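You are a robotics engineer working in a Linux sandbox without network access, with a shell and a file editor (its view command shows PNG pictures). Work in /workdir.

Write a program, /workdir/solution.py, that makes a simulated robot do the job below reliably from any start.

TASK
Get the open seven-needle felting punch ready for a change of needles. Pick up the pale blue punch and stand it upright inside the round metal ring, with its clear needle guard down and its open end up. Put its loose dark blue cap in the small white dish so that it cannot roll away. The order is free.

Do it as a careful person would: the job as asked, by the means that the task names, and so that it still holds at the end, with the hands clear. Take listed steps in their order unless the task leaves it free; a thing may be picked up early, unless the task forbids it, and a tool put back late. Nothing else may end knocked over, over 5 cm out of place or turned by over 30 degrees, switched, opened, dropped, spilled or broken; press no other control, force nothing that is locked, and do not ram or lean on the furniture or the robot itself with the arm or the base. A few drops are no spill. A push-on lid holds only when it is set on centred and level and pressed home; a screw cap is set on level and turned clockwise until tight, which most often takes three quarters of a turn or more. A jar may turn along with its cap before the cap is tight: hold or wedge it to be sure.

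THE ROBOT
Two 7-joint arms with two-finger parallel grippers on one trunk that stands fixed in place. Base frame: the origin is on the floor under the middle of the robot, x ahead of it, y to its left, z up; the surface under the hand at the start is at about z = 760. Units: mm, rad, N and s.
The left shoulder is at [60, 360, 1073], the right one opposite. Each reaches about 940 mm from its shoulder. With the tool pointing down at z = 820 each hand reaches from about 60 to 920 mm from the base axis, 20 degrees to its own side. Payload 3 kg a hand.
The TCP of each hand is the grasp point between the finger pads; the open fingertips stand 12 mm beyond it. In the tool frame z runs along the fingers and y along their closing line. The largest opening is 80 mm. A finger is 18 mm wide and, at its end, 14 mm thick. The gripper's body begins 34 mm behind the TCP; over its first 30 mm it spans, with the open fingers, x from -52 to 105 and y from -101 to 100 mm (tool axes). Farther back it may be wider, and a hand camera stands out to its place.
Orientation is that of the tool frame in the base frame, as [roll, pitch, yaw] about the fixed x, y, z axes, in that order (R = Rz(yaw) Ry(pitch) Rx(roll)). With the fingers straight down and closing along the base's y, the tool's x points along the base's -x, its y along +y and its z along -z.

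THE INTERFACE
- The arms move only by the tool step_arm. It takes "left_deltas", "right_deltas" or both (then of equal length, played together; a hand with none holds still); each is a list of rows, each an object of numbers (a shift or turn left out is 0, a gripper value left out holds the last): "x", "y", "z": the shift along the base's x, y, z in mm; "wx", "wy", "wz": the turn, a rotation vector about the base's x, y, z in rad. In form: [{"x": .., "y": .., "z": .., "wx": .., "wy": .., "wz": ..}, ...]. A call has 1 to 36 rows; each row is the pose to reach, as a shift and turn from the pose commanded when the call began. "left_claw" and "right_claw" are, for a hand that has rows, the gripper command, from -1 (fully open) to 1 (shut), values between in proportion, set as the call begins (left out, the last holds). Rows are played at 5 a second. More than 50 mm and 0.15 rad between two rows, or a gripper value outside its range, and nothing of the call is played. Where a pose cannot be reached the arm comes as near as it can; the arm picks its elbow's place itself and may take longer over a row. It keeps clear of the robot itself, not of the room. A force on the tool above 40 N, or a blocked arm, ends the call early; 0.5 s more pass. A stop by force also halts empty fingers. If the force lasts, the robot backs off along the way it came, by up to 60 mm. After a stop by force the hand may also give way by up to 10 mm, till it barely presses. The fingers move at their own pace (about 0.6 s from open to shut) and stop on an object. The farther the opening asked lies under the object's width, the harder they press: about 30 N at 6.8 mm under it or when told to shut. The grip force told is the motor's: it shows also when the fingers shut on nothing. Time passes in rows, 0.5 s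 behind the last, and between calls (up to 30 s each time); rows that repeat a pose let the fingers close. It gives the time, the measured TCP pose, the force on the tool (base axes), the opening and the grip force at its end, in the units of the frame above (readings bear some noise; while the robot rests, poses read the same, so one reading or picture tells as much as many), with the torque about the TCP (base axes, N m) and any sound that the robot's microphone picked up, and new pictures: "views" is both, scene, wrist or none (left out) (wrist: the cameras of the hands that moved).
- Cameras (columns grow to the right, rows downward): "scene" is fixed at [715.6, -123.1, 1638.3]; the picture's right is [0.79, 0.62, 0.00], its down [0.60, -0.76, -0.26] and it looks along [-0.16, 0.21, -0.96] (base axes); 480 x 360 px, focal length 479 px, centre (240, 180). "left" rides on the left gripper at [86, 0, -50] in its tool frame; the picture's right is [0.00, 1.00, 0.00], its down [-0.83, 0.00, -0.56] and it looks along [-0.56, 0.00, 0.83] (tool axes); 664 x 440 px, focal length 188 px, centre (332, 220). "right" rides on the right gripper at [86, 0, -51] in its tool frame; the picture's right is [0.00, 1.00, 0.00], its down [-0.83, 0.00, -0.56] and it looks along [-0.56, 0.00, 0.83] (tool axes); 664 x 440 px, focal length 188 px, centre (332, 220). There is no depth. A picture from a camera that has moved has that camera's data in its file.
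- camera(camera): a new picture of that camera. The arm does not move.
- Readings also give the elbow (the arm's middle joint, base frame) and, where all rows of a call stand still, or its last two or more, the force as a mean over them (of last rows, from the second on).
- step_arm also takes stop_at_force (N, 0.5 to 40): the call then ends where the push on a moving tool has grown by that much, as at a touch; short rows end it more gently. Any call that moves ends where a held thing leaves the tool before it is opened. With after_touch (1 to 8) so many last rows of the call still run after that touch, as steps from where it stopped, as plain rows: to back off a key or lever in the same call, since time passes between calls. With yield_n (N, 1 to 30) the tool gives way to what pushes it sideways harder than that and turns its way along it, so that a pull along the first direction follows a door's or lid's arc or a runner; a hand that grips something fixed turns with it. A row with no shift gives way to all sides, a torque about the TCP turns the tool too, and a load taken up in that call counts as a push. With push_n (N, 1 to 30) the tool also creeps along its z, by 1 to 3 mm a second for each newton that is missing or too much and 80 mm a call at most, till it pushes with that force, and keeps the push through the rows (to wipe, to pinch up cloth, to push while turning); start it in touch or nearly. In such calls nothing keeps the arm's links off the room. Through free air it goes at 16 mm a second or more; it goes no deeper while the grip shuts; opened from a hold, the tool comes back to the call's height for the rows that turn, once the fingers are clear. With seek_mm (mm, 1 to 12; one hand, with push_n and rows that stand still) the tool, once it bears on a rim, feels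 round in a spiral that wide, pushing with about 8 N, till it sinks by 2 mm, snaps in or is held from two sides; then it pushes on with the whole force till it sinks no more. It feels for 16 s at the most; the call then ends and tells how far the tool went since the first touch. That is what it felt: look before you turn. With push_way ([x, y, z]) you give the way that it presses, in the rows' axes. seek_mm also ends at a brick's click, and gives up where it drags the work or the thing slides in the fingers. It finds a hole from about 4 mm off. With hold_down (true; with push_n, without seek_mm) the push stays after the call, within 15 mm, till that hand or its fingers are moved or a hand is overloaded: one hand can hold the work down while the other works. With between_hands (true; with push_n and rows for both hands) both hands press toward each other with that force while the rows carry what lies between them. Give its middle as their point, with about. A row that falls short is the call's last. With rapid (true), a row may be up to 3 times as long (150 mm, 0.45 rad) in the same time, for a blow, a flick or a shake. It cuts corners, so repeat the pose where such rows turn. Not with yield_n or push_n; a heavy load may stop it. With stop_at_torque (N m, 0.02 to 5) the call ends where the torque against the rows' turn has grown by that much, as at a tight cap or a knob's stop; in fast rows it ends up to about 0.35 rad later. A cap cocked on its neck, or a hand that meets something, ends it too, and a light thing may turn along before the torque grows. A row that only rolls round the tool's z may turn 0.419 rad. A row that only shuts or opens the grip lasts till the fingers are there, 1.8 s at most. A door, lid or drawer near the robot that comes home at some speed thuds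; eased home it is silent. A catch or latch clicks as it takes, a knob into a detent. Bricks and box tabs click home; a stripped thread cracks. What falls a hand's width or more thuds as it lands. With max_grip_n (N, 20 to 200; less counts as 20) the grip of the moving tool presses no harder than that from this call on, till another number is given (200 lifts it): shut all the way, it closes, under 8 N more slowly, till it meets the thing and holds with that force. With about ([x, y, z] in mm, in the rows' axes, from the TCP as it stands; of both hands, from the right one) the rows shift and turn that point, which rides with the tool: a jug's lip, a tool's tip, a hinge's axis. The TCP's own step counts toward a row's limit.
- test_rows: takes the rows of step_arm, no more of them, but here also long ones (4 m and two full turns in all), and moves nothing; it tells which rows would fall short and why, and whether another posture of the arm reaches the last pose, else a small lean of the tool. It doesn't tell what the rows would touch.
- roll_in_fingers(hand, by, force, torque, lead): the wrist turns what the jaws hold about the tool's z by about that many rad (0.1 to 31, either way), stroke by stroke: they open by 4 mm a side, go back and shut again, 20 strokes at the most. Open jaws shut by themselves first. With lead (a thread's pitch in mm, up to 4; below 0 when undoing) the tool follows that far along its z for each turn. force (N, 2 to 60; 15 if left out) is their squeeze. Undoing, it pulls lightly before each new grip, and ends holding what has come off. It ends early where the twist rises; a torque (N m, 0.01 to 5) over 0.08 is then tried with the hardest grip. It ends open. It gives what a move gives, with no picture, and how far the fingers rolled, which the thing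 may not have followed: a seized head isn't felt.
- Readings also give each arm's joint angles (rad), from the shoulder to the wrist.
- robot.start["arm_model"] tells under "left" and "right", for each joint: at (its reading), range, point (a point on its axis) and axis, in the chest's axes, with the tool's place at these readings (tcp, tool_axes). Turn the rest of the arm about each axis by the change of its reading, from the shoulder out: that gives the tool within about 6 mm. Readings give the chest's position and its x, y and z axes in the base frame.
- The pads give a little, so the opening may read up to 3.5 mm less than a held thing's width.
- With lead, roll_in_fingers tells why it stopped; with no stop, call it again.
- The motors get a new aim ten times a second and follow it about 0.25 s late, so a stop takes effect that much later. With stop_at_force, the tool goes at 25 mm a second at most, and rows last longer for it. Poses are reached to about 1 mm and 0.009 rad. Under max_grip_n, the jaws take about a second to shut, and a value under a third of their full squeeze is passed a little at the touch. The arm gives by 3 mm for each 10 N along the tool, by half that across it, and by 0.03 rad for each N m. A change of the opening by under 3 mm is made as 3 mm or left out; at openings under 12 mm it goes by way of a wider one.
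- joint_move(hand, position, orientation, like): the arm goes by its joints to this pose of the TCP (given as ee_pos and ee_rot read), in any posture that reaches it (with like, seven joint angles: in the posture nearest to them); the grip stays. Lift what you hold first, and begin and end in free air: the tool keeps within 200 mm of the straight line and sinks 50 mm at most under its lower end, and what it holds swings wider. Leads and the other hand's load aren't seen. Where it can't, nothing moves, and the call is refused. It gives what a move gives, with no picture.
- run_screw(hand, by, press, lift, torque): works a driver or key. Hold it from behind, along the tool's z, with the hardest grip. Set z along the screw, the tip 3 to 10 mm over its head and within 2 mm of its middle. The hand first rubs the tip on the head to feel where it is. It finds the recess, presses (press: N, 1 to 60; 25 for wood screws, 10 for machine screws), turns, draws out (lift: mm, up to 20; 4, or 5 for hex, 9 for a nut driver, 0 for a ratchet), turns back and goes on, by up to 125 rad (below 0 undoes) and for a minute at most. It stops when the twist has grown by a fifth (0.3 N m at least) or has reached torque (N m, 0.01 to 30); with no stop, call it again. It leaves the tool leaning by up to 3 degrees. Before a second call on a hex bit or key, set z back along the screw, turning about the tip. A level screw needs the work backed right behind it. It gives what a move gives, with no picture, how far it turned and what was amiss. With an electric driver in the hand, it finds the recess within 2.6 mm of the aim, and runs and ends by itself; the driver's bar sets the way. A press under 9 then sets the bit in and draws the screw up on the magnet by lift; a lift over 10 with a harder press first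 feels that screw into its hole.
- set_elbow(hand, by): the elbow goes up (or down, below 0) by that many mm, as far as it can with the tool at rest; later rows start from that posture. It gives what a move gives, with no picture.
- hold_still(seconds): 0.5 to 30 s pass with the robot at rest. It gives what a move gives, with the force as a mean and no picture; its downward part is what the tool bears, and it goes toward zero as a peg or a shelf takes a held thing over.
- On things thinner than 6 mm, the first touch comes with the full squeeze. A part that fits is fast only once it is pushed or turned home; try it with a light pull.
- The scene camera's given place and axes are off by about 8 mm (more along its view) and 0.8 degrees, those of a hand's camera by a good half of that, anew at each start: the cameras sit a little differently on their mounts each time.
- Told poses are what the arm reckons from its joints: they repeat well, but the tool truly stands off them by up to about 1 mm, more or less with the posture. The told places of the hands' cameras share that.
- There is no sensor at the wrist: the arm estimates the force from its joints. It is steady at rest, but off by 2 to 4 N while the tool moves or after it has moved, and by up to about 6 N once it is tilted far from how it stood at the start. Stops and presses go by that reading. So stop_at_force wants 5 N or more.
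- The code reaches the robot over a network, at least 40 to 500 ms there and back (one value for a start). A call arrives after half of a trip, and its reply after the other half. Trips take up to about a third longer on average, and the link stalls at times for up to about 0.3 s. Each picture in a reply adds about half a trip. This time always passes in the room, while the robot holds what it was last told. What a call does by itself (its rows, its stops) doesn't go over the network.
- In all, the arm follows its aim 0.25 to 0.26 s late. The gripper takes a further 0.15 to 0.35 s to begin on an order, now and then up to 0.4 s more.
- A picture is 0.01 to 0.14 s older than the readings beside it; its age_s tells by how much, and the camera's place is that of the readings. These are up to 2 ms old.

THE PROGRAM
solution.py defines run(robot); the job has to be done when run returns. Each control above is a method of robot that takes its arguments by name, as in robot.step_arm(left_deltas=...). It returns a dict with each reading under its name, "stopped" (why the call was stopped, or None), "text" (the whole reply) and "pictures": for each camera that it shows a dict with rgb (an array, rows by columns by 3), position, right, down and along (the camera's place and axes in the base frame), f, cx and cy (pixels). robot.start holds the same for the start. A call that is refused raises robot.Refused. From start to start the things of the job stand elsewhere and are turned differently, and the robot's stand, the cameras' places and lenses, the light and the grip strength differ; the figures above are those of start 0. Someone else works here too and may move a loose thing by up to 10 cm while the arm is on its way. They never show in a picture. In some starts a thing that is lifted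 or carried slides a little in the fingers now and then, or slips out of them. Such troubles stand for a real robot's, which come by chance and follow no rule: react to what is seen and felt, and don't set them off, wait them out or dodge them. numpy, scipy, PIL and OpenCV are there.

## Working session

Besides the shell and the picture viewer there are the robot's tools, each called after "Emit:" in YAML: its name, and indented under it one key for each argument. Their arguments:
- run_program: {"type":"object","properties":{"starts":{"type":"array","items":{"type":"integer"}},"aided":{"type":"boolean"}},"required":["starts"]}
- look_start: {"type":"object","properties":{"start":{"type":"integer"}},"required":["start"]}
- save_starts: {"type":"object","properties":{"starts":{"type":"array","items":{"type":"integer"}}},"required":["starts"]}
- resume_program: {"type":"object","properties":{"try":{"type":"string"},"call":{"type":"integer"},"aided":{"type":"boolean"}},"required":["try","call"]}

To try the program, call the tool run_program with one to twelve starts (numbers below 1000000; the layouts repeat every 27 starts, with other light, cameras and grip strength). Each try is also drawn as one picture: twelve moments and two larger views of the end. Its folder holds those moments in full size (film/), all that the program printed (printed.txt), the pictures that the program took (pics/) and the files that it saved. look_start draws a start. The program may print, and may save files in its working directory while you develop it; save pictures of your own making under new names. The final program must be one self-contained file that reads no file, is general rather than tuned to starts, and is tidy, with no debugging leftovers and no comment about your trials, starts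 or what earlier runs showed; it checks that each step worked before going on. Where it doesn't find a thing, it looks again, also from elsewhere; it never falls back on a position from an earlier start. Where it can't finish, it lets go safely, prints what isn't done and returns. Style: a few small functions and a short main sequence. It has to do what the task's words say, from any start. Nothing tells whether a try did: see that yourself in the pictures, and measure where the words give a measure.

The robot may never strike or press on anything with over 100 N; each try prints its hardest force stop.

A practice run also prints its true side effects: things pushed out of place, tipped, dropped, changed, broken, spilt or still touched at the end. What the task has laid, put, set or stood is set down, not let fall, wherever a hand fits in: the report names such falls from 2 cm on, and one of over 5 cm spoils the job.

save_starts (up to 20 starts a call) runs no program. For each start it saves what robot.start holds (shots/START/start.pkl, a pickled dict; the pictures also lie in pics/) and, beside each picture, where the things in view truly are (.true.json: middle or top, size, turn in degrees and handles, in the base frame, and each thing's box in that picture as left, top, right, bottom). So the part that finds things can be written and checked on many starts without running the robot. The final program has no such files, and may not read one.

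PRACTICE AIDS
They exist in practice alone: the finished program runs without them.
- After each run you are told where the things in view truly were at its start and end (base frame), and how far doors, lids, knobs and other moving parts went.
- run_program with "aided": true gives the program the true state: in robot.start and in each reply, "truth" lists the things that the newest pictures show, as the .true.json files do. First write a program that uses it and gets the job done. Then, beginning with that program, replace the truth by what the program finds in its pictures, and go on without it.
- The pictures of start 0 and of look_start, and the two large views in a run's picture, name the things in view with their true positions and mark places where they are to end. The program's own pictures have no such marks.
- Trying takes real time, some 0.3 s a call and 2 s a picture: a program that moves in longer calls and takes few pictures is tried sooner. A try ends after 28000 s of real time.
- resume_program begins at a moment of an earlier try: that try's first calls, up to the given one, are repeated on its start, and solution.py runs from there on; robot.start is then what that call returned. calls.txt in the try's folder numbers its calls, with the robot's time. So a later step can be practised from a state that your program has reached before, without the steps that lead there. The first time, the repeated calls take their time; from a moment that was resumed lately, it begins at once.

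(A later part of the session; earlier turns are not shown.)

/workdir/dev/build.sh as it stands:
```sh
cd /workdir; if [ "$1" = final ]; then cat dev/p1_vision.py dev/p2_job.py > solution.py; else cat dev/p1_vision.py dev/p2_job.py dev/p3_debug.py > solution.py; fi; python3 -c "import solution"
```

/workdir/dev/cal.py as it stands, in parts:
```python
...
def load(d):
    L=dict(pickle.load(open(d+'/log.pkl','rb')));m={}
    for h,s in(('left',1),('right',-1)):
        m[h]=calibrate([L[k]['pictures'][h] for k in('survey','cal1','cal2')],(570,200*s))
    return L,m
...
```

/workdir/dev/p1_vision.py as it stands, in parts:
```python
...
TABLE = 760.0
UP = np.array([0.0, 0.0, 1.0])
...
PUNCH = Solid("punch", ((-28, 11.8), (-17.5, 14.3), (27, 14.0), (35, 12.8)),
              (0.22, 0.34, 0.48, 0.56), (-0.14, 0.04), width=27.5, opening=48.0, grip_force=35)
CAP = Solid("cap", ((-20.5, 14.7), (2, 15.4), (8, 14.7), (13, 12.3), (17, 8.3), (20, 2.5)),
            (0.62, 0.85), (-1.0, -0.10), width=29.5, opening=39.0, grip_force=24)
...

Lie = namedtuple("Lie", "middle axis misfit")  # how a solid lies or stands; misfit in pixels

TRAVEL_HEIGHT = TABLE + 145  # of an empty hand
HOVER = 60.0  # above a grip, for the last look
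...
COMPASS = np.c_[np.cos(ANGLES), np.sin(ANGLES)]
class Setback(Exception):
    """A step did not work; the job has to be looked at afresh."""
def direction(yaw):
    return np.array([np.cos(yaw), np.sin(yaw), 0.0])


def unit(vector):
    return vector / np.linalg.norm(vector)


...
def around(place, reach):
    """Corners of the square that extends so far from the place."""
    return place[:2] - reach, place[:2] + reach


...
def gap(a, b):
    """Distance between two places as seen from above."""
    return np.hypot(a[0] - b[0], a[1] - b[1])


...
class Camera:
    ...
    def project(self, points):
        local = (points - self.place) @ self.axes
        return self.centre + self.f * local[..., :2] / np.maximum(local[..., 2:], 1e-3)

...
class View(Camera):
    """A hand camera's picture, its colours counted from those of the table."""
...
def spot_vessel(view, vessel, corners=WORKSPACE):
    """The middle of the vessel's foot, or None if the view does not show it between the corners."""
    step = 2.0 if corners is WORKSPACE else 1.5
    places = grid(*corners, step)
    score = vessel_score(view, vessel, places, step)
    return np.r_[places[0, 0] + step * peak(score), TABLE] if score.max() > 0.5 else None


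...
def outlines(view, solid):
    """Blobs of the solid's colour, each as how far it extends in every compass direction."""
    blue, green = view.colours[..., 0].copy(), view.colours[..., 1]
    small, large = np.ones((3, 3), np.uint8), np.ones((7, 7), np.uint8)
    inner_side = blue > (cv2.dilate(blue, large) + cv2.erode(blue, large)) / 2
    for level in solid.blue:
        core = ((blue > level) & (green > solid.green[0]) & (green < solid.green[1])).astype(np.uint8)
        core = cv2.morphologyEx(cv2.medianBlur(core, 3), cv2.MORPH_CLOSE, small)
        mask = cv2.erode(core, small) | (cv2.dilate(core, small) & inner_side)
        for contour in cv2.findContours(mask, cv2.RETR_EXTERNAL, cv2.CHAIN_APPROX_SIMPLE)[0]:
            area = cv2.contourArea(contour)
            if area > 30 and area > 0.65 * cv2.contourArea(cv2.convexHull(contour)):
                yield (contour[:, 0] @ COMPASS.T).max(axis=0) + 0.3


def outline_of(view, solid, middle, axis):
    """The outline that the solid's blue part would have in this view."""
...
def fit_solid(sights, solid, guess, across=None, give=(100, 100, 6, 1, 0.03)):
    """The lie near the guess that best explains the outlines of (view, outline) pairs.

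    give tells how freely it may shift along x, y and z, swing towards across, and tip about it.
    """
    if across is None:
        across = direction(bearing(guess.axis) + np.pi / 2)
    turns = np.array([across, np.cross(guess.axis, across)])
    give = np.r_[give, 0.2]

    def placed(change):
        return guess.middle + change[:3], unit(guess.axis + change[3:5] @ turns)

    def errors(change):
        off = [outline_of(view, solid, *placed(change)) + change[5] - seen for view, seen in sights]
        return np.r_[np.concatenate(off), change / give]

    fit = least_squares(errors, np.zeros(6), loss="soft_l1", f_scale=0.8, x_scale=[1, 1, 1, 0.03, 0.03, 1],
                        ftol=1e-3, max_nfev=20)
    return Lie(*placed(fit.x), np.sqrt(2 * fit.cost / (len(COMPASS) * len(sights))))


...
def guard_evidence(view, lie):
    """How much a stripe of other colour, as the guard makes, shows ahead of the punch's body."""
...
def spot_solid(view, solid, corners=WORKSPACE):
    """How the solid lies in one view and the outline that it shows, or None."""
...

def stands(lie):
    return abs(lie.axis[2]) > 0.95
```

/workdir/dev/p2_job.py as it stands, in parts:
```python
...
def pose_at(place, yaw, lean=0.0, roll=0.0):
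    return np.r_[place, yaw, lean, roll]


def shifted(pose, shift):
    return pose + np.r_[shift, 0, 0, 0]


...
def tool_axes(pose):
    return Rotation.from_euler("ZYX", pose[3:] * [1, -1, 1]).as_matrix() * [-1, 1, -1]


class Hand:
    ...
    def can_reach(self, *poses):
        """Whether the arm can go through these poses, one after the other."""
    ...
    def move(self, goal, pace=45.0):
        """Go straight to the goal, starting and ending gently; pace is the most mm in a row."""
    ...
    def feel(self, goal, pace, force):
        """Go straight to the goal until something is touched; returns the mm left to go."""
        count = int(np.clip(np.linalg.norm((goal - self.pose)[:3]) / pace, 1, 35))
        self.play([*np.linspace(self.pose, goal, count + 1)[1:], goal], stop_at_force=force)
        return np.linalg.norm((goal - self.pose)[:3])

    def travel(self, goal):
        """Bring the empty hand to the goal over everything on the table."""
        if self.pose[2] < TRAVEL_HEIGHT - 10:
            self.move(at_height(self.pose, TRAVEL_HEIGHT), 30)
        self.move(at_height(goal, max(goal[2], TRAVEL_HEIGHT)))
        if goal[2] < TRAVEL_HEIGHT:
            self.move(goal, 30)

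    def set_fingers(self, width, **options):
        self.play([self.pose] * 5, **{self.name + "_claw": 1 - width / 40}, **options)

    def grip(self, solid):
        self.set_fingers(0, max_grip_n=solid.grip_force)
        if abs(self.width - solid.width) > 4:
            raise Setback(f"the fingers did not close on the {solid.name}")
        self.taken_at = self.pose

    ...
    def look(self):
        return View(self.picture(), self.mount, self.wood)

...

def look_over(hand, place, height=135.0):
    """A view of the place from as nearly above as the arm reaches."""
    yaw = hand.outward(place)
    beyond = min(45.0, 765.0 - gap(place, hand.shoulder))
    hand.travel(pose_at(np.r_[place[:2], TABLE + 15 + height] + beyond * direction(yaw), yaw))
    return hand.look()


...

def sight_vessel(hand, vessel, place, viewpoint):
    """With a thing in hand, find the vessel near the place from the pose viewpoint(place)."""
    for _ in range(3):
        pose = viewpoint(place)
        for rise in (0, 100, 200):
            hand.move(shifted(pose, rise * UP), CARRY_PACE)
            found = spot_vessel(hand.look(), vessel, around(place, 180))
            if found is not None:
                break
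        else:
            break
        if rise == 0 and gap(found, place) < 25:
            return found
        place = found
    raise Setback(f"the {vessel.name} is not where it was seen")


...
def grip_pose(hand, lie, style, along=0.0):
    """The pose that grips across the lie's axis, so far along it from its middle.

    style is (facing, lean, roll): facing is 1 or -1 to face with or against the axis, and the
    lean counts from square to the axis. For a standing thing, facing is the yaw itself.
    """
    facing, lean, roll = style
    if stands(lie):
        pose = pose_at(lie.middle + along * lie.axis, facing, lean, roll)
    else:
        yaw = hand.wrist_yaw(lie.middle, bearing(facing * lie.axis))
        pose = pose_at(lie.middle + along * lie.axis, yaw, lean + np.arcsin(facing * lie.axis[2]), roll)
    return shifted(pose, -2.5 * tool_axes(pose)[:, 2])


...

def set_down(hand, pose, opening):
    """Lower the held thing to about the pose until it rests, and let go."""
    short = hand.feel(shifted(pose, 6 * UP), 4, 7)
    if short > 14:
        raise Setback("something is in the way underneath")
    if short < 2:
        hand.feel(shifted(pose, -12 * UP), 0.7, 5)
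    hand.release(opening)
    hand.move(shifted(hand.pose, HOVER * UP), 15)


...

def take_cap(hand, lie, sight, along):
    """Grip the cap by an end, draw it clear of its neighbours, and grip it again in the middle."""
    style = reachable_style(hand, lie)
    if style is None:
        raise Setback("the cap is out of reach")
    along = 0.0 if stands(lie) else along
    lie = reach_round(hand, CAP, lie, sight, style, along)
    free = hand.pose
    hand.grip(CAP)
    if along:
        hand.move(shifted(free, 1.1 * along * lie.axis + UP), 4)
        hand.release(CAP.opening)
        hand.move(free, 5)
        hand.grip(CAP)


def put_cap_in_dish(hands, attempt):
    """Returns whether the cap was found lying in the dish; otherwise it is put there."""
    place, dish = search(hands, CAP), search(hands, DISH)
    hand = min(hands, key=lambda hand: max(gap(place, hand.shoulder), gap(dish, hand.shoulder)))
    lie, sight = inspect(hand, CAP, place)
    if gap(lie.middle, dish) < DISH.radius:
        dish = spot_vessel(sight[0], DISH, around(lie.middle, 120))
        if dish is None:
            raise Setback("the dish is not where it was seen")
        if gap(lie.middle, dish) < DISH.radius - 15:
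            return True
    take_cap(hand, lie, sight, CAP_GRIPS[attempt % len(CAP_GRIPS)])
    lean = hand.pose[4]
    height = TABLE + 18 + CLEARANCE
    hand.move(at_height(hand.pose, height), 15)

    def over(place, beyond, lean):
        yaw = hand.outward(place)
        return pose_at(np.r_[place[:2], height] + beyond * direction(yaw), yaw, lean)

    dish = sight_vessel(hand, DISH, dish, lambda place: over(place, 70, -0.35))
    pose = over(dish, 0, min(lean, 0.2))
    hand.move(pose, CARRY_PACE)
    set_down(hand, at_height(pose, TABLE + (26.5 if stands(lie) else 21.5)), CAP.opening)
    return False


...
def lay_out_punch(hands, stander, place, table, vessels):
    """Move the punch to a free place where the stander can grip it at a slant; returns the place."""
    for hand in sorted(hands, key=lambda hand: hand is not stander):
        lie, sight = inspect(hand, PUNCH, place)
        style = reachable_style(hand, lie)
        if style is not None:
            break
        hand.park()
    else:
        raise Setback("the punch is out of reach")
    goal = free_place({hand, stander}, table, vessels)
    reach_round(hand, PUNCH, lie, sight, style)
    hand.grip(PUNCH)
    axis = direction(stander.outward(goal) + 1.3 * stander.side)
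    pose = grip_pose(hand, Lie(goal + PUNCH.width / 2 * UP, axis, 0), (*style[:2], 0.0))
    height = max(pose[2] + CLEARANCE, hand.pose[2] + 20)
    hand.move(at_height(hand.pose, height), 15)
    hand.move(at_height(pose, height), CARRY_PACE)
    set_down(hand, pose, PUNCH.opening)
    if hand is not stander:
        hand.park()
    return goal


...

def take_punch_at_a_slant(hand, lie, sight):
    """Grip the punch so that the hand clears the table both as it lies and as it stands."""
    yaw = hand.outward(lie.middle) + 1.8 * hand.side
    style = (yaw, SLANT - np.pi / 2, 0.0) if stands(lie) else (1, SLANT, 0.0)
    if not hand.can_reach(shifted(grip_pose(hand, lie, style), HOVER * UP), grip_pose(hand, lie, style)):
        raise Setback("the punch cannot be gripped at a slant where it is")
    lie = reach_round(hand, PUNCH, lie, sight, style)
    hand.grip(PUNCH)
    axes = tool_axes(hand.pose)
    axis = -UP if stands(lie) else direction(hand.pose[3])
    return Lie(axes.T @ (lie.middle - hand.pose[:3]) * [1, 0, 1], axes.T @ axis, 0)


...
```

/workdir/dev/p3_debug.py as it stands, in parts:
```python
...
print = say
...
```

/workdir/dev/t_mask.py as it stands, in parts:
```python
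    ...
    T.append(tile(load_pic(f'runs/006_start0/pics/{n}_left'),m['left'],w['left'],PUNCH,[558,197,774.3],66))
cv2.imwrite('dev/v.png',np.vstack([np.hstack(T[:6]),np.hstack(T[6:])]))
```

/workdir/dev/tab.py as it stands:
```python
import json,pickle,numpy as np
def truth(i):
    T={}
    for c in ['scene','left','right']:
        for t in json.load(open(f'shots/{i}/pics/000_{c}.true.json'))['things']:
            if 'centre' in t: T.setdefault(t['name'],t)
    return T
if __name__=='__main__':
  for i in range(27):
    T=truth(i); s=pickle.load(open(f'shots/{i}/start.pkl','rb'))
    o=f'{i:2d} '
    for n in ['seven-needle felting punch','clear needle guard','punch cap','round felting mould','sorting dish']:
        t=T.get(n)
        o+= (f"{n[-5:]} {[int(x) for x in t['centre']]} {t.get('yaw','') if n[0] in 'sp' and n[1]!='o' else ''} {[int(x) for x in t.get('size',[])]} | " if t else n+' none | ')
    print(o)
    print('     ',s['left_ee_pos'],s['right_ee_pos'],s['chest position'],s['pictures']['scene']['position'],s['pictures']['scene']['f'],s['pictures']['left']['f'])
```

```bash
cd /workdir; cut -c1-220 runs/007_start8/trace.txt | head -120
```

```text
1 t3 l park/travel/move [ 470.  330. 1080.] q [ 0.1 -0.4 -0.   2.5 -0.   1.1 -0.3] w 80.2 Fz 0.4  
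2 t5 r park/travel/move [ 470. -329. 1080.] q [ 0.1 -0.4  0.   2.5  0.   1.1 -0.3] w 80.2 Fz 0.7  
4 t8 l survey/travel/move [570. 200. 930.] q [ 0.2  0.2  0.1  2.3 -0.   0.7 -0.6] w 80.2 Fz 1.5  
6 t12 l survey/travel/move [570. 200. 930.] q [ 0.3  0.2 -0.   2.3  0.   0.7  0.4] w 80.2 Fz 1.1  
7 t15 l survey/travel/move [570. 200. 930.] q [ 0.4  0.2 -0.1  2.3  0.   0.7  1.2] w 80.2 Fz -0.1  
9 t22 l survey/park/travel/move [ 470.  330. 1080.] q [ 0.3 -0.4 -0.2  2.5 -0.1  1.1 -0.2] w 80.2 Fz 0.1  
11 t25 r survey/travel/move [ 570. -200.  930.] q [ 0.2  0.2  0.1  2.3 -0.   0.7 -0.6] w 80.2 Fz 1.5  
13 t29 r survey/travel/move [ 570. -201.  930.] q [ 0.3  0.2  0.   2.3 -0.   0.7  0.4] w 80.2 Fz 1.1  
14 t32 r survey/travel/move [ 570. -200.  930.] q [ 0.3  0.2 -0.   2.3  0.   0.7  1.2] w 80.2 Fz 1.0  
16 t39 r survey/park/travel/move [ 470. -330. 1080.] q [ 0.3 -0.4 -0.2  2.5 -0.1  1.1 -0.3] w 80.2 Fz -0.1  
   = search cap [ 799.2 -175.5  777.2]  | true ([789.0, -177.0, 775.0], -85.0, 90)
   = search dish [ 625.7 -404.9  760. ]  | true ([628.0, -405.0, 772.0], 82.0, 0)
21 t45 r inspect/look_over/travel/move [ 802. -175.  910.] q [ 0.3  0.9 -0.1  1.2  0.1  1.1 -0. ] w 80.2 Fz 1.1  
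   = inspect cap Lie([ 788.3 -176.2  774.4] [-99.5 -10.3   1.2] m0.45)  | true ([789.0, -177.0, 775.0], -85.0, 90)
23 test put_cap_in_dish/take_cap/reachable_style/can_reach ok
24 t48 r take_cap/reach_round/set_fingers [ 802. -175.  910.] q [ 0.3  0.9 -0.1  1.2  0.1  1.1 -0. ] w 38.8 Fz 1.4  
25 t50 r reach_round/travel/move [ 775. -178.  905.] q [ 0.3  0.8 -0.1  1.3  0.1  1.1  0.1] w 38.8 Fz 1.4  
26 t52 r reach_round/travel/move [ 774. -177.  837.] q [ 0.4  0.9 -0.1  1.3  0.1  0.9  0.1] w 38.8 Fz 2.2  
28 t54 r take_cap/reach_round/move [ 775. -178.  813.] q [ 0.4  0.9 -0.1  1.3  0.1  0.9  0.1] w 38.8 Fz 1.7  
29 t56 r take_cap/reach_round/feel [ 774. -178.  778.] q [ 0.3  1.  -0.1  1.3  0.1  0.8  0.1] w 38.8 Fz 2.7  
   = reach_round cap Lie([ 787.8 -176.4  775.3] [-99.7  -8.2   0.3] m0.57)  | true ([789.0, -177.0, 775.0], -85.0, 90)
30 t58 r put_cap_in_dish/take_cap/grip/set_fingers [ 774. -178.  778.] q [ 0.3  1.  -0.1  1.3  0.1  0.8  0.1] w 29.3 Fz 1.9  
31 t60 r put_cap_in_dish/take_cap/move [ 760. -179.  778.] q [ 0.4  0.9 -0.1  1.4  0.1  0.8  0.1] w 29.3 Fz 1.4  
32 t62 r t_cap_in_dish/take_cap/release/set_fingers [ 760. -179.  778.] q [ 0.4  0.9 -0.1  1.4  0.1  0.8  0.1] w 39.5 Fz 1.6  
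33 t64 r put_cap_in_dish/take_cap/move [ 773. -178.  778.] q [ 0.3  1.  -0.1  1.3  0.1  0.8  0.1] w 39.5 Fz 0.8  
34 t67 r put_cap_in_dish/take_cap/grip/set_fingers [ 773. -178.  778.] q [ 0.3  1.  -0.1  1.3  0.1  0.8  0.1] w 29.3 Fz 1.4  
35 t69 r put_cap_in_dish/move [ 773. -178.  817.] q [ 0.4  0.9 -0.1  1.4  0.1  0.9  0.1] w 29.3 Fz 0.7  
36 t73 r put_cap_in_dish/sight_vessel/move [ 696. -410.  818.] q [ 0.1  0.8 -0.2  1.5  0.1  1.2 -0.1] w 29.3 Fz 0.6  
   = sight_vessel dish [ 627.1 -404.9  760. ]  | true ([628.0, -405.0, 772.0], 82.0, 0)
38 t75 r put_cap_in_dish/move [ 627. -405.  819.] q [ 0.2  0.5 -0.2  2.1  0.2  0.5 -0.1] w 29.3 Fz 1.2  
39 t78 r put_cap_in_dish/set_down/feel [ 627. -405.  787.] q [ 0.1  0.6 -0.2  2.1  0.2  0.5 -0.2] w 29.3 Fz 0.8  
40 t80 r put_cap_in_dish/set_down/feel [ 627. -405.  781.] q [ 0.1  0.6 -0.2  2.1  0.2  0.5 -0.2] w 29.3 Fz 2.5 STOP stopped in row 11 (right hand): the force on the tool changed by as much as was asked; the commanded po
41 t82 r t_cap_in_dish/set_down/release/set_fingers [ 627. -405.  781.] q [ 0.1  0.6 -0.2  2.1  0.2  0.5 -0.2] w 39.5 Fz 2.3  
42 t85 r put_cap_in_dish/set_down/move [ 628. -405.  841.] q [ 0.2  0.4 -0.2  2.1  0.2  0.6 -0.1] w 39.5 Fz 0.7  
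43 t87 r back_off/park/travel/move [ 627. -405.  905.] q [ 0.2  0.3 -0.3  2.1  0.1  0.7 -0.1] w 39.5 Fz 0.1  
44 t90 r back_off/park/travel/move [ 470. -330. 1080.] q [ 0.3 -0.4 -0.2  2.5 -0.1  1.1 -0.3] w 39.5 Fz 0.7  
45 t92 r back_off/park/set_fingers [ 470. -330. 1080.] q [ 0.3 -0.4 -0.2  2.5 -0.1  1.1 -0.3] w 79.4 Fz 0.8  
   = search cap [ 631.1 -413.7  774.8]  | true ([629.0, -405.0, 778.0], -94.0, 90)
   = search dish [ 624.7 -404.7  760. ]  | true ([628.0, -405.0, 772.0], 82.0, 0)
49 t96 r inspect/look_over/travel/move [ 676. -419.  910.] q [ 0.1  0.4 -0.3  1.9  0.1  0.8 -0.1] w 79.4 Fz 2.3  
   = inspect cap Lie([ 628.5 -404.3  773.2] [-99.5   9.5   1.8] m0.65)  | true ([629.0, -405.0, 778.0], -94.0, 90)
51 t100 r back_off/park/travel/move [ 470. -329. 1080.] q [ 0.3 -0.4 -0.2  2.5 -0.1  1.1 -0.2] w 79.4 Fz 0.0  
   = search punch [862.6 -49.3 775.1]  | true ([844.0, -31.0, 786.0], 36.0, 90)
   = search ring [508.2 216.5 760. ]  | true ([507.0, 217.0, 769.0], -108.0, 0)
   = search dish [ 624.7 -404.6  760. ]  | true ([628.0, -405.0, 772.0], 82.0, 0)
56 t107 l inspect/look_over/travel/move [741.  12. 910.] q [ 0.5  0.9 -0.   1.1  0.   1.1 -0. ] w 80.2 Fz 0.8  
   = inspect punch Lie([853.9 -36.1 776.7] [-61.5  78.8   3.3] m0.47)  | true ([844.0, -31.0, 786.0], 36.0, 90)
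58 t109 l inspect/look_over/travel/move [744.  19. 910.] q [ 0.5  0.9 -0.   1.2  0.   1.1 -0. ] w 80.2 Fz -0.1  
   = inspect punch Lie([857.3 -38.5 773.7] [-59.5  80.3   3. ] m0.50)  | true ([844.0, -31.0, 786.0], 36.0, 90)
60 test put_punch_in_ring/lay_out_punch/reachable_style/can_reach ['row 1, 2 (row 1: the arm is stretched; short by 99.0 mm and 0.297 rad; no clear posture reaches the last pos
61 test put_punch_in_ring/lay_out_punch/reachable_style/can_reach ['row 3, 4, 5, 6, 7, 8 (row 3: the arm is stretched; short by 12.0 mm and 0.244 rad; no clear posture reaches 
62 test put_punch_in_ring/lay_out_punch/reachable_style/can_reach ['row 1, 2 (row 1: the arm is stretched; short by 90.0 mm and 0.297 rad; no clear posture reaches the last pos
63 test put_punch_in_ring/lay_out_punch/reachable_style/can_reach ['row 3, 4, 5, 6, 7, 8 (row 3: the arm is stretched; short by 19.0 mm and 0.454 rad; no clear posture reaches 
64 test put_punch_in_ring/lay_out_punch/reachable_style/can_reach ['row 1, 2 (row 1: the arm is stretched; short by 75.0 mm and 0.244 rad; no clear posture reaches the last pos
65 test put_punch_in_ring/lay_out_punch/reachable_style/can_reach ['row 3, 4, 5, 6, 7, 8 (row 3: the arm is stretched; short by 23.0 mm and 0.489 rad; no clear posture reaches 
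66 test put_punch_in_ring/lay_out_punch/reachable_style/can_reach ['row 1, 2 (row 1: the arm is stretched; short by 58.0 mm and 0.209 rad; no clear posture reaches the last pos
67 test put_punch_in_ring/lay_out_punch/reachable_style/can_reach ['row 2, 3, 4, 5, 6, 7, 8 (row 2: the arm is stretched; short by 6.0 mm and 0.122 rad; no clear posture reache
68 test put_punch_in_ring/lay_out_punch/reachable_style/can_reach ['row 1, 2 (row 1: the arm is stretched; short by 36.0 mm and 0.14 rad; no clear posture reaches the last pose
69 test put_punch_in_ring/lay_out_punch/reachable_style/can_reach ['row 2, 3, 4, 5, 6, 7, 8 (row 2: the arm is stretched; short by 10.0 mm and 0.192 rad; no clear posture reach
70 test put_punch_in_ring/lay_out_punch/reachable_style/can_reach ['row 2, 3 (row 2: the arm is stretched; short by 13.0 mm and 0.052 rad; no clear posture reaches the last pos
71 test put_punch_in_ring/lay_out_punch/reachable_style/can_reach ['row 2, 3, 4, 5, 7, 8 (row 2: the arm is stretched; short by 12.0 mm and 0.244 rad; no clear posture reaches 
72 test put_punch_in_ring/lay_out_punch/reachable_style/can_reach ['row 3 (row 3: the arm is stretched; short by 51.0 mm and 0.0 rad; no clear posture reaches the last pose fro
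73 test put_punch_in_ring/lay_out_punch/reachable_style/can_reach ['row 2, 3, 4, 5, 7, 8 (row 2: the arm is stretched; short by 15.0 mm and 0.332 rad; no clear posture reaches 
74 test put_punch_in_ring/lay_out_punch/reachable_style/can_reach ['row 3 (row 3: the arm is stretched; short by 28.0 mm and 0.0 rad; no clear posture reaches the last pose fro
75 test put_punch_in_ring/lay_out_punch/reachable_style/can_reach ['row 2, 3, 4, 5, 7, 8 (row 2: the arm is stretched; short by 17.0 mm and 0.384 rad; no clear posture reaches 
76 t116 l lay_out_punch/park/travel/move [ 470.  330. 1081.] q [ 0.3 -0.4 -0.2  2.5 -0.1  1.1 -0.2] w 80.2 Fz 0.2  
77 t121 r inspect/look_over/travel/move [769. -71. 910.] q [ 0.4  0.9 -0.1  1.1  0.1  1.1 -0. ] w 79.4 Fz 2.5  
   = inspect punch Lie([849.6 -28.5 779.8] [-62.8  77.9   1.2] m0.54)  | true ([844.0, -31.0, 786.0], 36.0, 90)
79 test put_punch_in_ring/lay_out_punch/reachable_style/can_reach ['row 2, 3, 4 (row 2: the arm is stretched; short by 24.0 mm and 0.262 rad; no clear posture reaches the last 
80 test put_punch_in_ring/lay_out_punch/reachable_style/can_reach ['row 2, 3, 4, 5 (row 2: the arm is stretched; short by 4.0 mm and 0.052 rad; no clear posture reaches the las
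81 test put_punch_in_ring/lay_out_punch/reachable_style/can_reach ['row 3, 4 (row 3: the arm is stretched; short by 37.0 mm and 0.401 rad; no clear posture reaches the last pos
82 test put_punch_in_ring/lay_out_punch/reachable_style/can_reach ['row 3, 4, 5 (row 3: the arm is stretched; short by 30.0 mm and 0.471 rad; no clear posture reaches the last 
83 test put_punch_in_ring/lay_out_punch/reachable_style/can_reach ['row 3, 4 (row 3: the arm is stretched; short by 16.0 mm and 0.175 rad; no clear posture reaches the last pos
84 test put_punch_in_ring/lay_out_punch/reachable_style/can_reach ['row 2, 3, 4, 5 (row 2: the arm is stretched; short by 5.0 mm and 0.052 rad; no clear posture reaches the las
85 test put_punch_in_ring/lay_out_punch/reachable_style/can_reach ['row 3, 4 (row 3: the arm is stretched; short by 9.0 mm and 0.087 rad; no clear posture reaches the last pose
86 test put_punch_in_ring/lay_out_punch/reachable_style/can_reach ['row 2, 3, 4, 5 (row 2: the arm is stretched; short by 16.0 mm and 0.244 rad; no clear posture reaches the la
87 test put_punch_in_ring/lay_out_punch/reachable_style/can_reach ['row 3, 4 (row 3: the arm is stretched; short by 5.0 mm and 0.052 rad; no clear posture reaches the last pose
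88 test put_punch_in_ring/lay_out_punch/reachable_style/can_reach ['row 2, 3, 4, 5 (row 2: the arm is stretched; short by 24.0 mm and 0.401 rad; no clear posture reaches the la
89 test put_punch_in_ring/lay_out_punch/reachable_style/can_reach ['row 4 (row 4: the arm is stretched; short by 58.0 mm and 0.017 rad; no clear posture reaches the last pose f
90 test put_punch_in_ring/lay_out_punch/reachable_style/can_reach ['row 2, 3, 4, 5 (row 2: the arm is stretched; short by 30.0 mm and 0.489 rad; no clear posture reaches the la
91 test put_punch_in_ring/lay_out_punch/reachable_style/can_reach ['row 4 (row 4: the arm is stretched; short by 59.0 mm and 0.0 rad; no clear posture reaches the last pose fro
92 test put_punch_in_ring/lay_out_punch/reachable_style/can_reach ['row 1, 2, 3, 4, 5 (row 1: the arm is stretched; short by 5.0 mm and 0.07 rad; no clear posture reaches the l
93 test put_punch_in_ring/lay_out_punch/reachable_style/can_reach ['row 4 (row 4: the arm is stretched; short by 55.0 mm and 0.0 rad; no clear posture reaches the last pose fro
94 test put_punch_in_ring/lay_out_punch/reachable_style/can_reach ['row 1, 2, 3, 4, 5 (row 1: the arm is stretched; short by 7.0 mm and 0.105 rad; no clear posture reaches the 
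95 t129 r lay_out_punch/park/travel/move [ 470. -330. 1080.] q [ 0.3 -0.4 -0.2  2.5 -0.1  1.1 -0.2] w 79.4 Fz 1.6  
Setback: the punch is out of reach
   = search punch [863.  -49.4 775.2]  | true ([844.0, -31.0, 786.0], 36.0, 90)
   = search ring [507.5 217.  760. ]  | true ([507.0, 217.0, 769.0], -108.0, 0)
   = search dish [ 624.8 -404.6  760. ]  | true ([628.0, -405.0, 772.0], 82.0, 0)
100 t136 l inspect/look_over/travel/move [742.  12. 910.] q [ 0.5  0.9 -0.   1.1  0.   1.1 -0. ] w 80.2 Fz 0.5  
   = inspect punch Lie([854.8 -36.3 776. ] [-59.9  80.    2.1] m0.40)  | true ([844.0, -31.0, 786.0], 36.0, 90)
102 t137 l inspect/look_over/travel/move [744.  18. 910.] q [ 0.5  0.9 -0.   1.1  0.   1.1 -0. ] w 80.2 Fz 1.0  
   = inspect punch Lie([855.9 -37.8 774.7] [-59.4  80.4   2.6] m0.44)  | true ([844.0, -31.0, 786.0], 36.0, 90)
104 test put_punch_in_ring/lay_out_punch/reachable_style/can_reach ['row 1, 2 (row 1: the arm is stretched; short by 98.0 mm and 0.297 rad; no clear posture reaches the last pos
105 test put_punch_in_ring/lay_out_punch/reachable_style/can_reach ['row 3, 4, 5, 6, 7, 8 (row 3: the arm is stretched; short by 12.0 mm and 0.244 rad; no clear posture reaches 
106 test put_punch_in_ring/lay_out_punch/reachable_style/can_reach ['row 1, 2 (row 1: the arm is stretched; short by 87.0 mm and 0.297 rad; no clear posture reaches the last pos
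107 test put_punch_in_ring/lay_out_punch/reachable_style/can_reach ['row 3, 4, 5, 6, 7, 8 (row 3: the arm is stretched; short by 19.0 mm and 0.454 rad; no clear posture reaches 
108 test put_punch_in_ring/lay_out_punch/reachable_style/can_reach ['row 1, 2 (row 1: the arm is stretched; short by 73.0 mm and 0.244 rad; no clear posture reaches the last pos
109 test put_punch_in_ring/lay_out_punch/reachable_style/can_reach ['row 3, 4, 5, 6, 7, 8 (row 3: the arm is stretched; short by 23.0 mm and 0.489 rad; no clear posture reaches 
110 test put_punch_in_ring/lay_out_punch/reachable_style/can_reach ['row 1, 2 (row 1: the arm is stretched; short by 55.0 mm and 0.209 rad; no clear posture reaches the last pos
111 test put_punch_in_ring/lay_out_punch/reachable_style/can_reach ['row 2, 3, 4, 5, 6, 7, 8 (row 2: the arm is stretched; short by 6.0 mm and 0.122 rad; no clear posture reache
112 test put_punch_in_ring/lay_out_punch/reachable_style/can_reach ['row 2, 3 (row 2: the arm is stretched; short by 31.0 mm and 0.122 rad; no clear posture reaches the last pos
113 test put_punch_in_ring/lay_out_punch/reachable_style/can_reach ['row 2, 3, 4, 5, 6, 7, 8 (row 2: the arm is stretched; short by 9.0 mm and 0.192 rad; no clear posture reache
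114 test put_punch_in_ring/lay_out_punch/reachable_style/can_reach ['row 2, 3 (row 2: the arm is stretched; short by 10.0 mm and 0.035 rad; no clear posture reaches the last pos
115 test put_punch_in_ring/lay_out_punch/reachable_style/can_reach ['row 2, 3, 4, 5, 7, 8 (row 2: the arm is stretched; short by 12.0 mm and 0.244 rad; no clear posture reaches 
116 test put_punch_in_ring/lay_out_punch/reachable_style/can_reach ['row 3 (row 3: the arm is stretched; short by 41.0 mm and 0.0 rad; no clear posture reaches the last pose fro
117 test put_punch_in_ring/lay_out_punch/reachable_style/can_reach ['row 2, 3, 4, 5, 7, 8 (row 2: the arm is stretched; short by 15.0 mm and 0.367 rad; no clear posture reaches 
118 test put_punch_in_ring/lay_out_punch/reachable_style/can_reach ['row 3 (row 3: the arm is stretched; short by 21.0 mm and 0.0 rad; no clear posture reaches the last pose fro
119 test put_punch_in_ring/lay_out_punch/reachable_style/can_reach ['row 2, 3, 4, 7, 8 (row 2: the arm is stretched; short by 17.0 mm and 0.384 rad; no clear posture reaches the
120 t145 l lay_out_punch/park/travel/move [ 470.  330. 1080.] q [ 0.3 -0.4 -0.2  2.5 -0.1  1.1 -0.2] w 80.2 Fz 0.2  
121 t149 r inspect/look_over/travel/move [769. -71. 910.] q [ 0.4  0.9 -0.1  1.1  0.1  1.1 -0. ] w 79.4 Fz 1.8  
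   = inspect punch Lie([849.4 -28.4 779.6] [-61.9  78.5   1.5] m0.53)  | true ([844.0, -31.0, 786.0], 36.0, 90)
123 test put_punch_in_ring/lay_out_punch/reachable_style/can_reach ['row 2, 3, 4 (row 2: the arm is stretched; short by 25.0 mm and 0.262 rad; no clear posture reaches the last 
124 test put_punch_in_ring/lay_out_punch/reachable_style/can_reach ['row 3, 4, 5 (row 3: the arm is stretched; short by 30.0 mm and 0.471 rad; no clear posture reaches the last 
125 test put_punch_in_ring/lay_out_punch/reachable_style/can_reach ['row 3, 4 (row 3: the arm is stretched; short by 39.0 mm and 0.419 rad; no clear posture reaches the last pos
126 test put_punch_in_ring/lay_out_punch/reachable_style/can_reach ['row 3, 4, 5 (row 3: the arm is stretched; short by 27.0 mm and 0.401 rad; no clear posture reaches the last 
127 test put_punch_in_ring/lay_out_punch/reachable_style/can_reach ['row 3, 4 (row 3: the arm is stretched; short by 18.0 mm and 0.192 rad; no clear posture reaches the last pos
128 test put_punch_in_ring/lay_out_punch/reachable_style/can_reach ['row 2, 3, 4, 5 (row 2: the arm is stretched; short by 5.0 mm and 0.052 rad; no clear posture reaches the las
129 test put_punch_in_ring/lay_out_punch/reachable_style/can_reach ['row 3, 4 (row 3: the arm is stretched; short by 10.0 mm and 0.105 rad; no clear posture reaches the last pos
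130 test put_punch_in_ring/lay_out_punch/reachable_style/can_reach ['row 2, 3, 4, 5 (row 2: the arm is stretched; short by 15.0 mm and 0.244 rad; no clear posture reaches the la
```

```bash
cd /workdir; cat dev/t_solid.py; cat dev/m.py; ls runs; python3 - <<'E'
import pickle
L=pickle.load(open('runs/007_start8/log.pkl','rb'))
print(len(L)); 
for e in L[:24]: print(e['n'],e['who'],e['hand'],list(e['truth']))
print(L[12]['truth'])
E
nproc; free -g
```

```text
import pickle,numpy as np,sys,time,os,json
sys.path.insert(0,'/workdir/dev');os.chdir('/workdir')
from p1_vision import *
from base import thing
from tab import truth
np.set_printoptions(precision=1,suppress=True)
def rep(v,sol,c,yaw):
    t=time.time();r=spot_solid(v,sol)
    if r is None: return 'none'
    p,o=r;e=(np.degrees(bearing(p.axis))-yaw+180)%360-180
    g=''
    if sol is PUNCH: g=f'g{guard_evidence(v,p):.2f}/{guard_evidence(v,Lie(p.middle+7*p.axis,-p.axis,0)):.2f}'
    return f'{p.middle-c} yaw{e:.0f} dip{np.degrees(np.arcsin(-p.axis[2])):.0f} m{p.misfit:.2f} s{o.mean():.0f} {g}'
for st in(0,11,8):
    L=dict(pickle.load(open(f'runs/005_start{st}/log.pkl','rb')));m={};w={}
    for h,s in SIDES.items():
        w[h]=wood_colour(L['survey']['pictures'][h]['rgb']);t=time.time()
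        m[h]=fit_mount([L[k]['pictures'][h] for k in('survey','cal1','cal2')],w[h],grid((350,200*s-220),(790,200*s+220),1.))
    pickle.dump((m,w),open(f'dev/mw{st}.pkl','wb'))
    P=thing(L['survey'],'seven-needle felting punch')['centre'];C=thing(L['survey'],'punch cap')['centre']
    for tag,h,sol in[('survey','left',PUNCH),('cap1','right',CAP),('cap3','right',PUNCH),('punch1','left',PUNCH),('punch2','left',PUNCH),('punch3','left',PUNCH)]:
        print(st,tag,sol.name,rep(View(L[tag]['pictures'][h],m[h],w[h]),sol,P if sol is PUNCH else C,126 if sol is PUNCH else 185))
    for t1,t2,h,sol,c in[('cap1','cap2','right',CAP,C),('punch3','punch2','left',PUNCH,P),('punch1','punch2','left',PUNCH,P)]:
        V=[View(L[t]['pictures'][h],m[h],w[h]) for t in(t1,t2)];S=[spot_solid(v,sol) for v in V]
        f=fit_solid([(v,s[1]) for v,s in zip(V,S)],sol,S[0][0]);print('   two',sol.name,f.middle-c,f.axis*100,round(f.misfit,2))
def load_pic(f):
    d=json.load(open(f+'.json'));d={k:np.array(v) for k,v in d.items()};d['rgb']=cv2.imread(f+'.png')[...,::-1];return d
m,w=pickle.load(open('dev/mw0.pkl','rb'))
for n,c in(('032',[558,197,774.3]),('034',[558,197,774.3]),('037',[558,197,774.3]),('048',[745,190,821]),('049',[745,190,821])):
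    print(n,rep(View(load_pic(f'runs/006_start0/pics/{n}_left'),m['left'],w['left']),PUNCH,c,66))
import sys,cv2,numpy as np
# usage: m.py out cols scale crop(x0,y0,x1,y1|-) files...
out,cols,sc,crop=sys.argv[1],int(sys.argv[2]),float(sys.argv[3]),sys.argv[4]
ims=[]
for f in sys.argv[5:]:
    im=cv2.imread(f)
    if crop!='-':
        x0,y0,x1,y1=map(int,crop.split(','));im=im[y0:y1,x0:x1]
    im=cv2.resize(im,None,fx=sc,fy=sc,interpolation=cv2.INTER_CUBIC if sc>1 else cv2.INTER_AREA)
    if ims: im=cv2.resize(im,ims[0].shape[1::-1])
    cv2.putText(im,f.replace('runs/','').replace('pics/','').replace('.png',''),(3,14),0,0.45,(0,255,0),1)
    ims.append(im)
while len(ims)%cols: ims.append(ims[0]*0)
cv2.imwrite(out,np.vstack([np.hstack(ims[i:i+cols]) for i in range(0,len(ims),cols)]))
003_start0
004_start0
005_start0
005_start11
005_start8
006_start0
007_start8
66
3 <module>/survey left ['punch', 'cap', 'dish', 'ring']
5 <module>/survey left ['punch', 'cap', 'dish', 'ring', 'guard']
8 <module>/survey left ['punch', 'cap', 'dish', 'ring', 'guard']
10 <module>/survey right ['punch', 'cap', 'dish', 'ring']
12 <module>/survey right ['punch', 'cap', 'dish', 'ring', 'guard']
15 <module>/survey right ['punch', 'cap', 'dish', 'ring', 'guard']
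17 put_cap_in_dish/search left ['punch', 'cap', 'dish', 'ring']
18 put_cap_in_dish/search right ['punch', 'cap', 'dish', 'ring']
19 put_cap_in_dish/search left ['punch', 'cap', 'dish', 'ring']
20 put_cap_in_dish/search right ['punch', 'cap', 'dish', 'ring']
22 inspect/look_over right ['punch', 'cap', 'dish']
27 take_cap/reach_round right ['punch', 'cap', 'dish']
37 put_cap_in_dish/sight_vessel right ['punch', 'cap', 'dish']
46 put_cap_in_dish/search left ['punch', 'cap', 'dish', 'ring']
47 put_cap_in_dish/search left ['punch', 'cap', 'dish', 'ring']
48 put_cap_in_dish/search right ['punch', 'cap', 'dish', 'ring']
50 inspect/look_over right ['punch', 'cap', 'dish', 'ring']
52 put_punch_in_ring/search left ['punch', 'cap', 'dish', 'ring']
53 put_punch_in_ring/search left ['punch', 'cap', 'dish', 'ring']
54 put_punch_in_ring/search left ['punch', 'cap', 'dish', 'ring']
55 put_punch_in_ring/search right ['punch', 'cap', 'dish', 'ring']
57 inspect/look_over left ['punch', 'cap', 'dish', 'guard']
59 inspect/look_over left ['punch', 'cap', 'dish', 'guard']
78 inspect/look_over right ['punch', 'cap', 'dish', 'guard']
{'punch': {'name': 'seven-needle felting punch', 'centre': [844.0, -31.0, 786.0], 'size': [29.0, 29.0, 56.0], 'yaw': 36.0, 'tilt': 90, 'foot_top_z': [768.0, 804.0]}, 'cap': {'name': 'punch cap', 'centre': [696.0, -410.0, 814.0], 'size': [31.0, 31.0, 41.0], 'yaw': -89.0, 'tilt': 70, 'foot_top_z': [789.0, 839.0]}, 'dish': {'name': 'sorting dish', 'centre': [628.0, -405.0, 772.0], 'size': [106.0, 106.0, 24.0], 'yaw': 82.0, 'tilt': 0, 'foot_top_z': [760.0, 784.0]}}
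2
               total        used        free      shared  buff/cache   available
Mem:               3           0           3           0           0           3
Swap:              0           0           0
```

```bash
cd /workdir; cat > dev/ov.py <<'E'
import pickle,sys,os,numpy as np,cv2
sys.path.insert(0,'/workdir/dev');os.chdir('/workdir')
from p1_vision import *
np.set_printoptions(precision=1,suppress=True,linewidth=170)
def load(run): return {e['n']:e for e in pickle.load(open(f'runs/{run}/log.pkl','rb'))}
def pic(e):
    p=dict(e['pic']);p['rgb']=cv2.imdecode(p['rgb'],1);return p
def view(e): return View(pic(e),e['mount'],e['wood'])
def true_lie(e,key='punch'):
    t=e['truth'][key];c=np.array(t['centre'])
    if key=='punch' and 'guard' in e['truth']: return Lie(c,unit(np.array(e['truth']['guard']['centre'])-c),0)
    y,tl=np.radians(t['yaw']),np.radians(t['tilt'])
    return Lie(c,np.array([-np.sin(y)*np.sin(tl),np.cos(y)*np.sin(tl),-np.cos(tl)]),0)
def poly(o):
    pts=[]
    for i in range(32):
        j=(i+1)%32;pts.append(np.linalg.solve(COMPASS[[i,j]],o[[i,j]]))
    return np.array(pts)
def crop(e,c,half,outs=(),size=400):
    v=view(e);u=v.project(np.array(c));im=pic(e)['rgb'][...,::-1];k=size/(2*half)
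    M=np.array([[k,0,size/2-k*u[0]],[0,k,size/2-k*u[1]]]);im=cv2.warpAffine(im,M,(size,size),flags=cv2.INTER_CUBIC)
    for o,col in outs: cv2.polylines(im,[np.round((poly(o)@M[:,:2].T+M[:,2])*16).astype(np.int32)],True,col,1,cv2.LINE_AA,4)
    cv2.putText(im,str(e['n']),(3,14),0,0.5,(0,255,0),1);return im
def sheet(ims,cols,out='dev/v.png'):
    ims=list(ims)
    while len(ims)%cols: ims.append(ims[0]*0)
    cv2.imwrite(out,np.vstack([np.hstack(ims[i:i+cols]) for i in range(0,len(ims),cols)]))
E
python3 - <<'E'
import sys;sys.path.insert(0,'/workdir/dev')
from ov import *
L=load('007_start8');ims=[]
for n in(57,78,22):
    e=L[n];v=view(e);t=Lie(np.array([844,-31,786.]),np.array([-.588,.809,0]),0);f=spot_solid(v,PUNCH)
    print(n,f[0], [ (np.round((o-outline_of(v,PUNCH,*t[:2])).mean(),2)) for o in outlines(v,PUNCH) if abs(o-f[1]).max()<8])
    ims.append(crop(e,t.middle,45,[(outline_of(v,PUNCH,*t[:2]),(0,255,0)),(f[1],(0,0,255))],480))
sheet(ims,3)
E
```

```text
57 Lie(middle=array([853.9, -36.1, 776.7]), axis=array([-0.6,  0.8,  0. ]), misfit=np.float64(0.4749508667687055)) [np.float64(-1.25), np.float64(-1.25)]
78 Lie(middle=array([849.6, -28.5, 779.8]), axis=array([-0.6,  0.8,  0. ]), misfit=np.float64(0.5410709349310624)) [np.float64(-0.77), np.float64(-0.77)]
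22 Lie(middle=array([846. , -27.5, 783.2]), axis=array([-0.6,  0.8, -0. ]), misfit=np.float64(0.39336794871518976)) [np.float64(-0.42), np.float64(-0.42)]
```

View /workdir/dev/v.png

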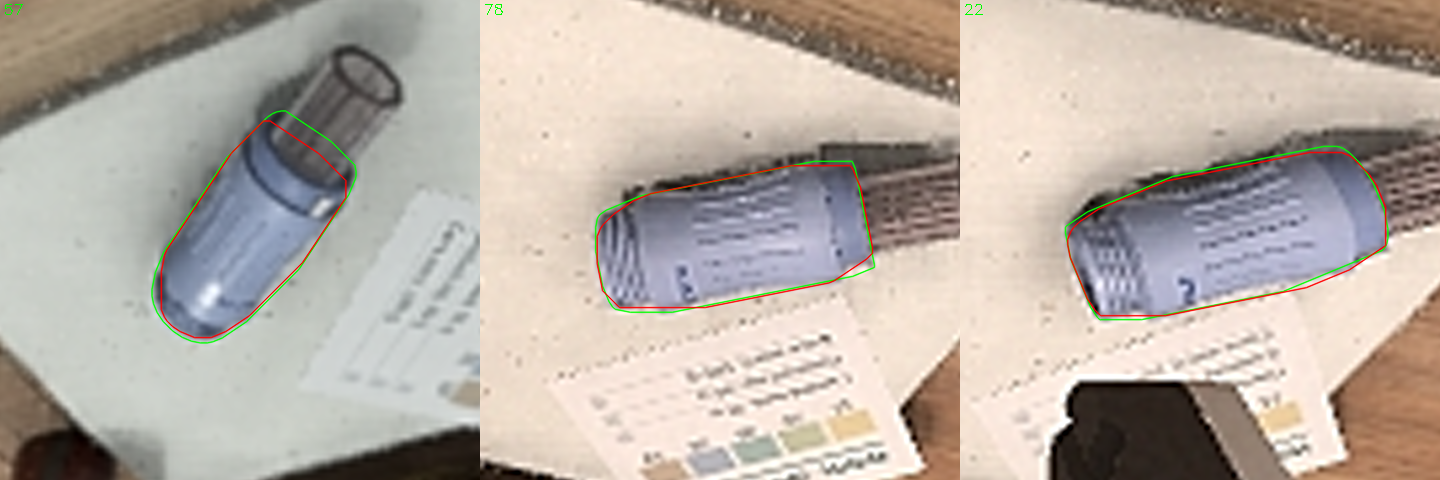

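```bash
cd /workdir; python3 - <<'E'
import re
s=open('dev/p2_job.py').read()
a=s.index('def look_over(');b=s.index('def sight_vessel(')
s=s[:a]+'''def look_over(hand, place, height, side):
    """A view of the place from one side of it and from as nearly above as the arm reaches."""
    yaw = hand.outward(place)
    beyond = min(35.0, 760.0 - gap(place, hand.shoulder))
    offset = beyond * direction(yaw) + 35 * side * direction(yaw + np.pi / 2)
    hand.travel(pose_at(np.r_[place[:2], TABLE + height] + offset, yaw - 0.25 * side))
    return hand.look()


def inspect(hand, solid, place):
    """A close look at the solid from two sides: its lie and the (view, outline) pairs behind it."""
    for height in (150.0, 150.0, 205.0):
        views = [look_over(hand, place, height, side) for side in (1, -1)]
        finds = [spot_solid(view, solid, around(place, 150)) for view in views]
        if all(finds):
            sights = [(view, outline) for view, (_, outline) in zip(views, finds)]
            lie = best_lie(sights, solid, [lie for lie, _ in finds])
            if lie.misfit < GOOD_FIT and gap(lie.middle, place) < 50:
                return lie, sights
        place = next((find[0].middle for find in reversed(finds) if find), place)
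    raise Setback(f"the {solid.name} is not where it was seen")


'''+s[b:]
a=s.index('    return shifted(pose, -2.5 * tool_axes');b=s.index('def set_down(')
s=s[:a]+'''    slopes = abs(tool_axes(pose)[2])
    too_deep = 0.0 if stands(lie) else (slopes @ FINGERTIP - 12.3) / slopes[2]
    return shifted(pose, -max(too_deep, 2.5) * tool_axes(pose)[:, 2])


def reachable_style(hand, lie, along):
    """The most upright grip that the arm reaches with some length to spare, or None."""
    outward = hand.outward(lie.middle)
    if stands(lie):
        return outward, 0.0, 0.0
    ahead = lie.axis @ direction(outward)
    aside = np.cross(lie.axis, direction(outward))[2]
    for effort in np.arange(0.0, 0.64, 0.07):
        for facing in sorted((1, -1), key=lambda sign: -sign * ahead):
            style = facing, effort * np.sign(facing * ahead), min(effort, 0.15) * facing * aside
            pose = grip_pose(hand, lie, style, along)
            if hand.can_reach(shifted(pose, HOVER * UP), shifted(pose, 5 * direction(outward))):
                return style
    return None


def reach_round(hand, solid, lie, sights, style, along=0.0):
    """Bring the open fingers round the solid after a last look from just above it."""
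    hand.set_fingers(solid.opening)
    hand.travel(shifted(grip_pose(hand, lie, style, along), HOVER * UP))
    view = hand.look()
    found = spot_solid(view, solid, around(lie.middle, 30))
    if found:
        lie = fit_solid([*sights, (view, found[1])], solid, lie)
    if not found or lie.misfit > GOOD_FIT:
        raise Setback(f"the {solid.name} has moved")
    pose = grip_pose(hand, lie, style, along)
    hand.move(shifted(pose, 35 * UP), 20)
    short = hand.feel(pose, 4, 7)
    if short > 6:
        raise Setback(f"something is in the fingers' way at the {solid.name}")
    if short > 1.8:
        hand.move(shifted(hand.pose, UP))
    return lie


'''+s[b:]
s=s.replace('''def take_cap(hand, lie, sight, along):
    """Grip the cap by an end, draw it clear of its neighbours, and grip it again in the middle."""
    style = reachable_style(hand, lie)
    if style is None:
        raise Setback("the cap is out of reach")
    along = 0.0 if stands(lie) else along
    lie = reach_round(hand, CAP, lie, sight, style, along)''','''def take_cap(hand, lie, sights, along):
    """Grip the cap by an end, draw it clear of its neighbours, and grip it again in the middle."""
    along = 0.0 if stands(lie) else along
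    style = reachable_style(hand, lie, along)
    if style is None:
        raise Setback("the cap is out of reach")
    lie = reach_round(hand, CAP, lie, sights, style, along)''')
s=s.replace('lie, sight = inspect','lie, sights = inspect').replace('spot_vessel(sight[0],','spot_vessel(sights[-1][0],').replace('take_cap(hand, lie, sight,','take_cap(hand, lie, sights,')
s=s.replace('''        style = reachable_style(hand, lie)
        if style is not None:''','''        along = -10.0 * np.sign(lie.axis @ direction(hand.outward(lie.middle)))
        along = max(along, 0.0)
        style = reachable_style(hand, lie, along)
        if style is not None:''')
s=s.replace('''    reach_round(hand, PUNCH, lie, sight, style)
    hand.grip(PUNCH)
    axis = direction''','''    reach_round(hand, PUNCH, lie, sights, style, along)
    hand.grip(PUNCH)
    axis = direction''').replace("axis, 0), (*style[:2], 0.0))","axis, 0), (*style[:2], 0.0), along)")
s=s.replace('''        along = -10.0 * np.sign(lie.axis @ direction(hand.outward(lie.middle)))
        along = max(along, 0.0)
''','''        along = 10.0 if lie.axis @ direction(hand.outward(lie.middle)) < 0 else 0.0
''')
s=s.replace('slant(hand, lie, sight)','slant(hand, lie, sights)').replace('lie = reach_round(hand, PUNCH, lie, sight, style)','lie = reach_round(hand, PUNCH, lie, sights, style)')
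open('dev/p2_job.py','w').write(s)
s=open('dev/p1_vision.py').read()
s=s.replace('''TRAVEL_HEIGHT = TABLE + 145''','''GOOD_FIT = 1.1

FINGERTIP = np.array([9.0, 38.0, 12.0])  # outer corner of a finger that reaches round, in the tool's axes
TRAVEL_HEIGHT = TABLE + 145''').replace('# how a solid lies or stands; misfit in pixels\n\nGOOD_FIT','# how a solid lies or stands; misfit in pixels\nGOOD_FIT')
s=s.replace("yield (contour[:, 0] @ COMPASS.T).max(axis=0) + 0.3","yield (contour[:, 0] @ COMPASS.T).max(axis=0) + 0.6").replace("give = np.r_[give, 0.2]","give = np.r_[give, 0.3]")
s=s.replace('''def stands(lie):''','''def best_lie(sights, solid, guesses):
    """Of the lies near the guesses and their reverses, the one that the sights support most."""
    guesses = guesses + [Lie(lie.middle + 7 * lie.axis, -lie.axis, 0) for lie in guesses if not stands(lie)]
    lies = [fit_solid(sights, solid, guess) for guess in guesses]

    def doubt(lie):
        if solid is not PUNCH or stands(lie):
            return lie.misfit
        return lie.misfit - np.mean([guard_evidence(view, lie) for view, _ in sights])

    return min(lies, key=doubt)


def stands(lie):''')
open('dev/p1_vision.py','w').write(s)
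E
grep -n "sight\b" dev/p2_job.py; sh dev/build.sh
```

```text
(no output)
```

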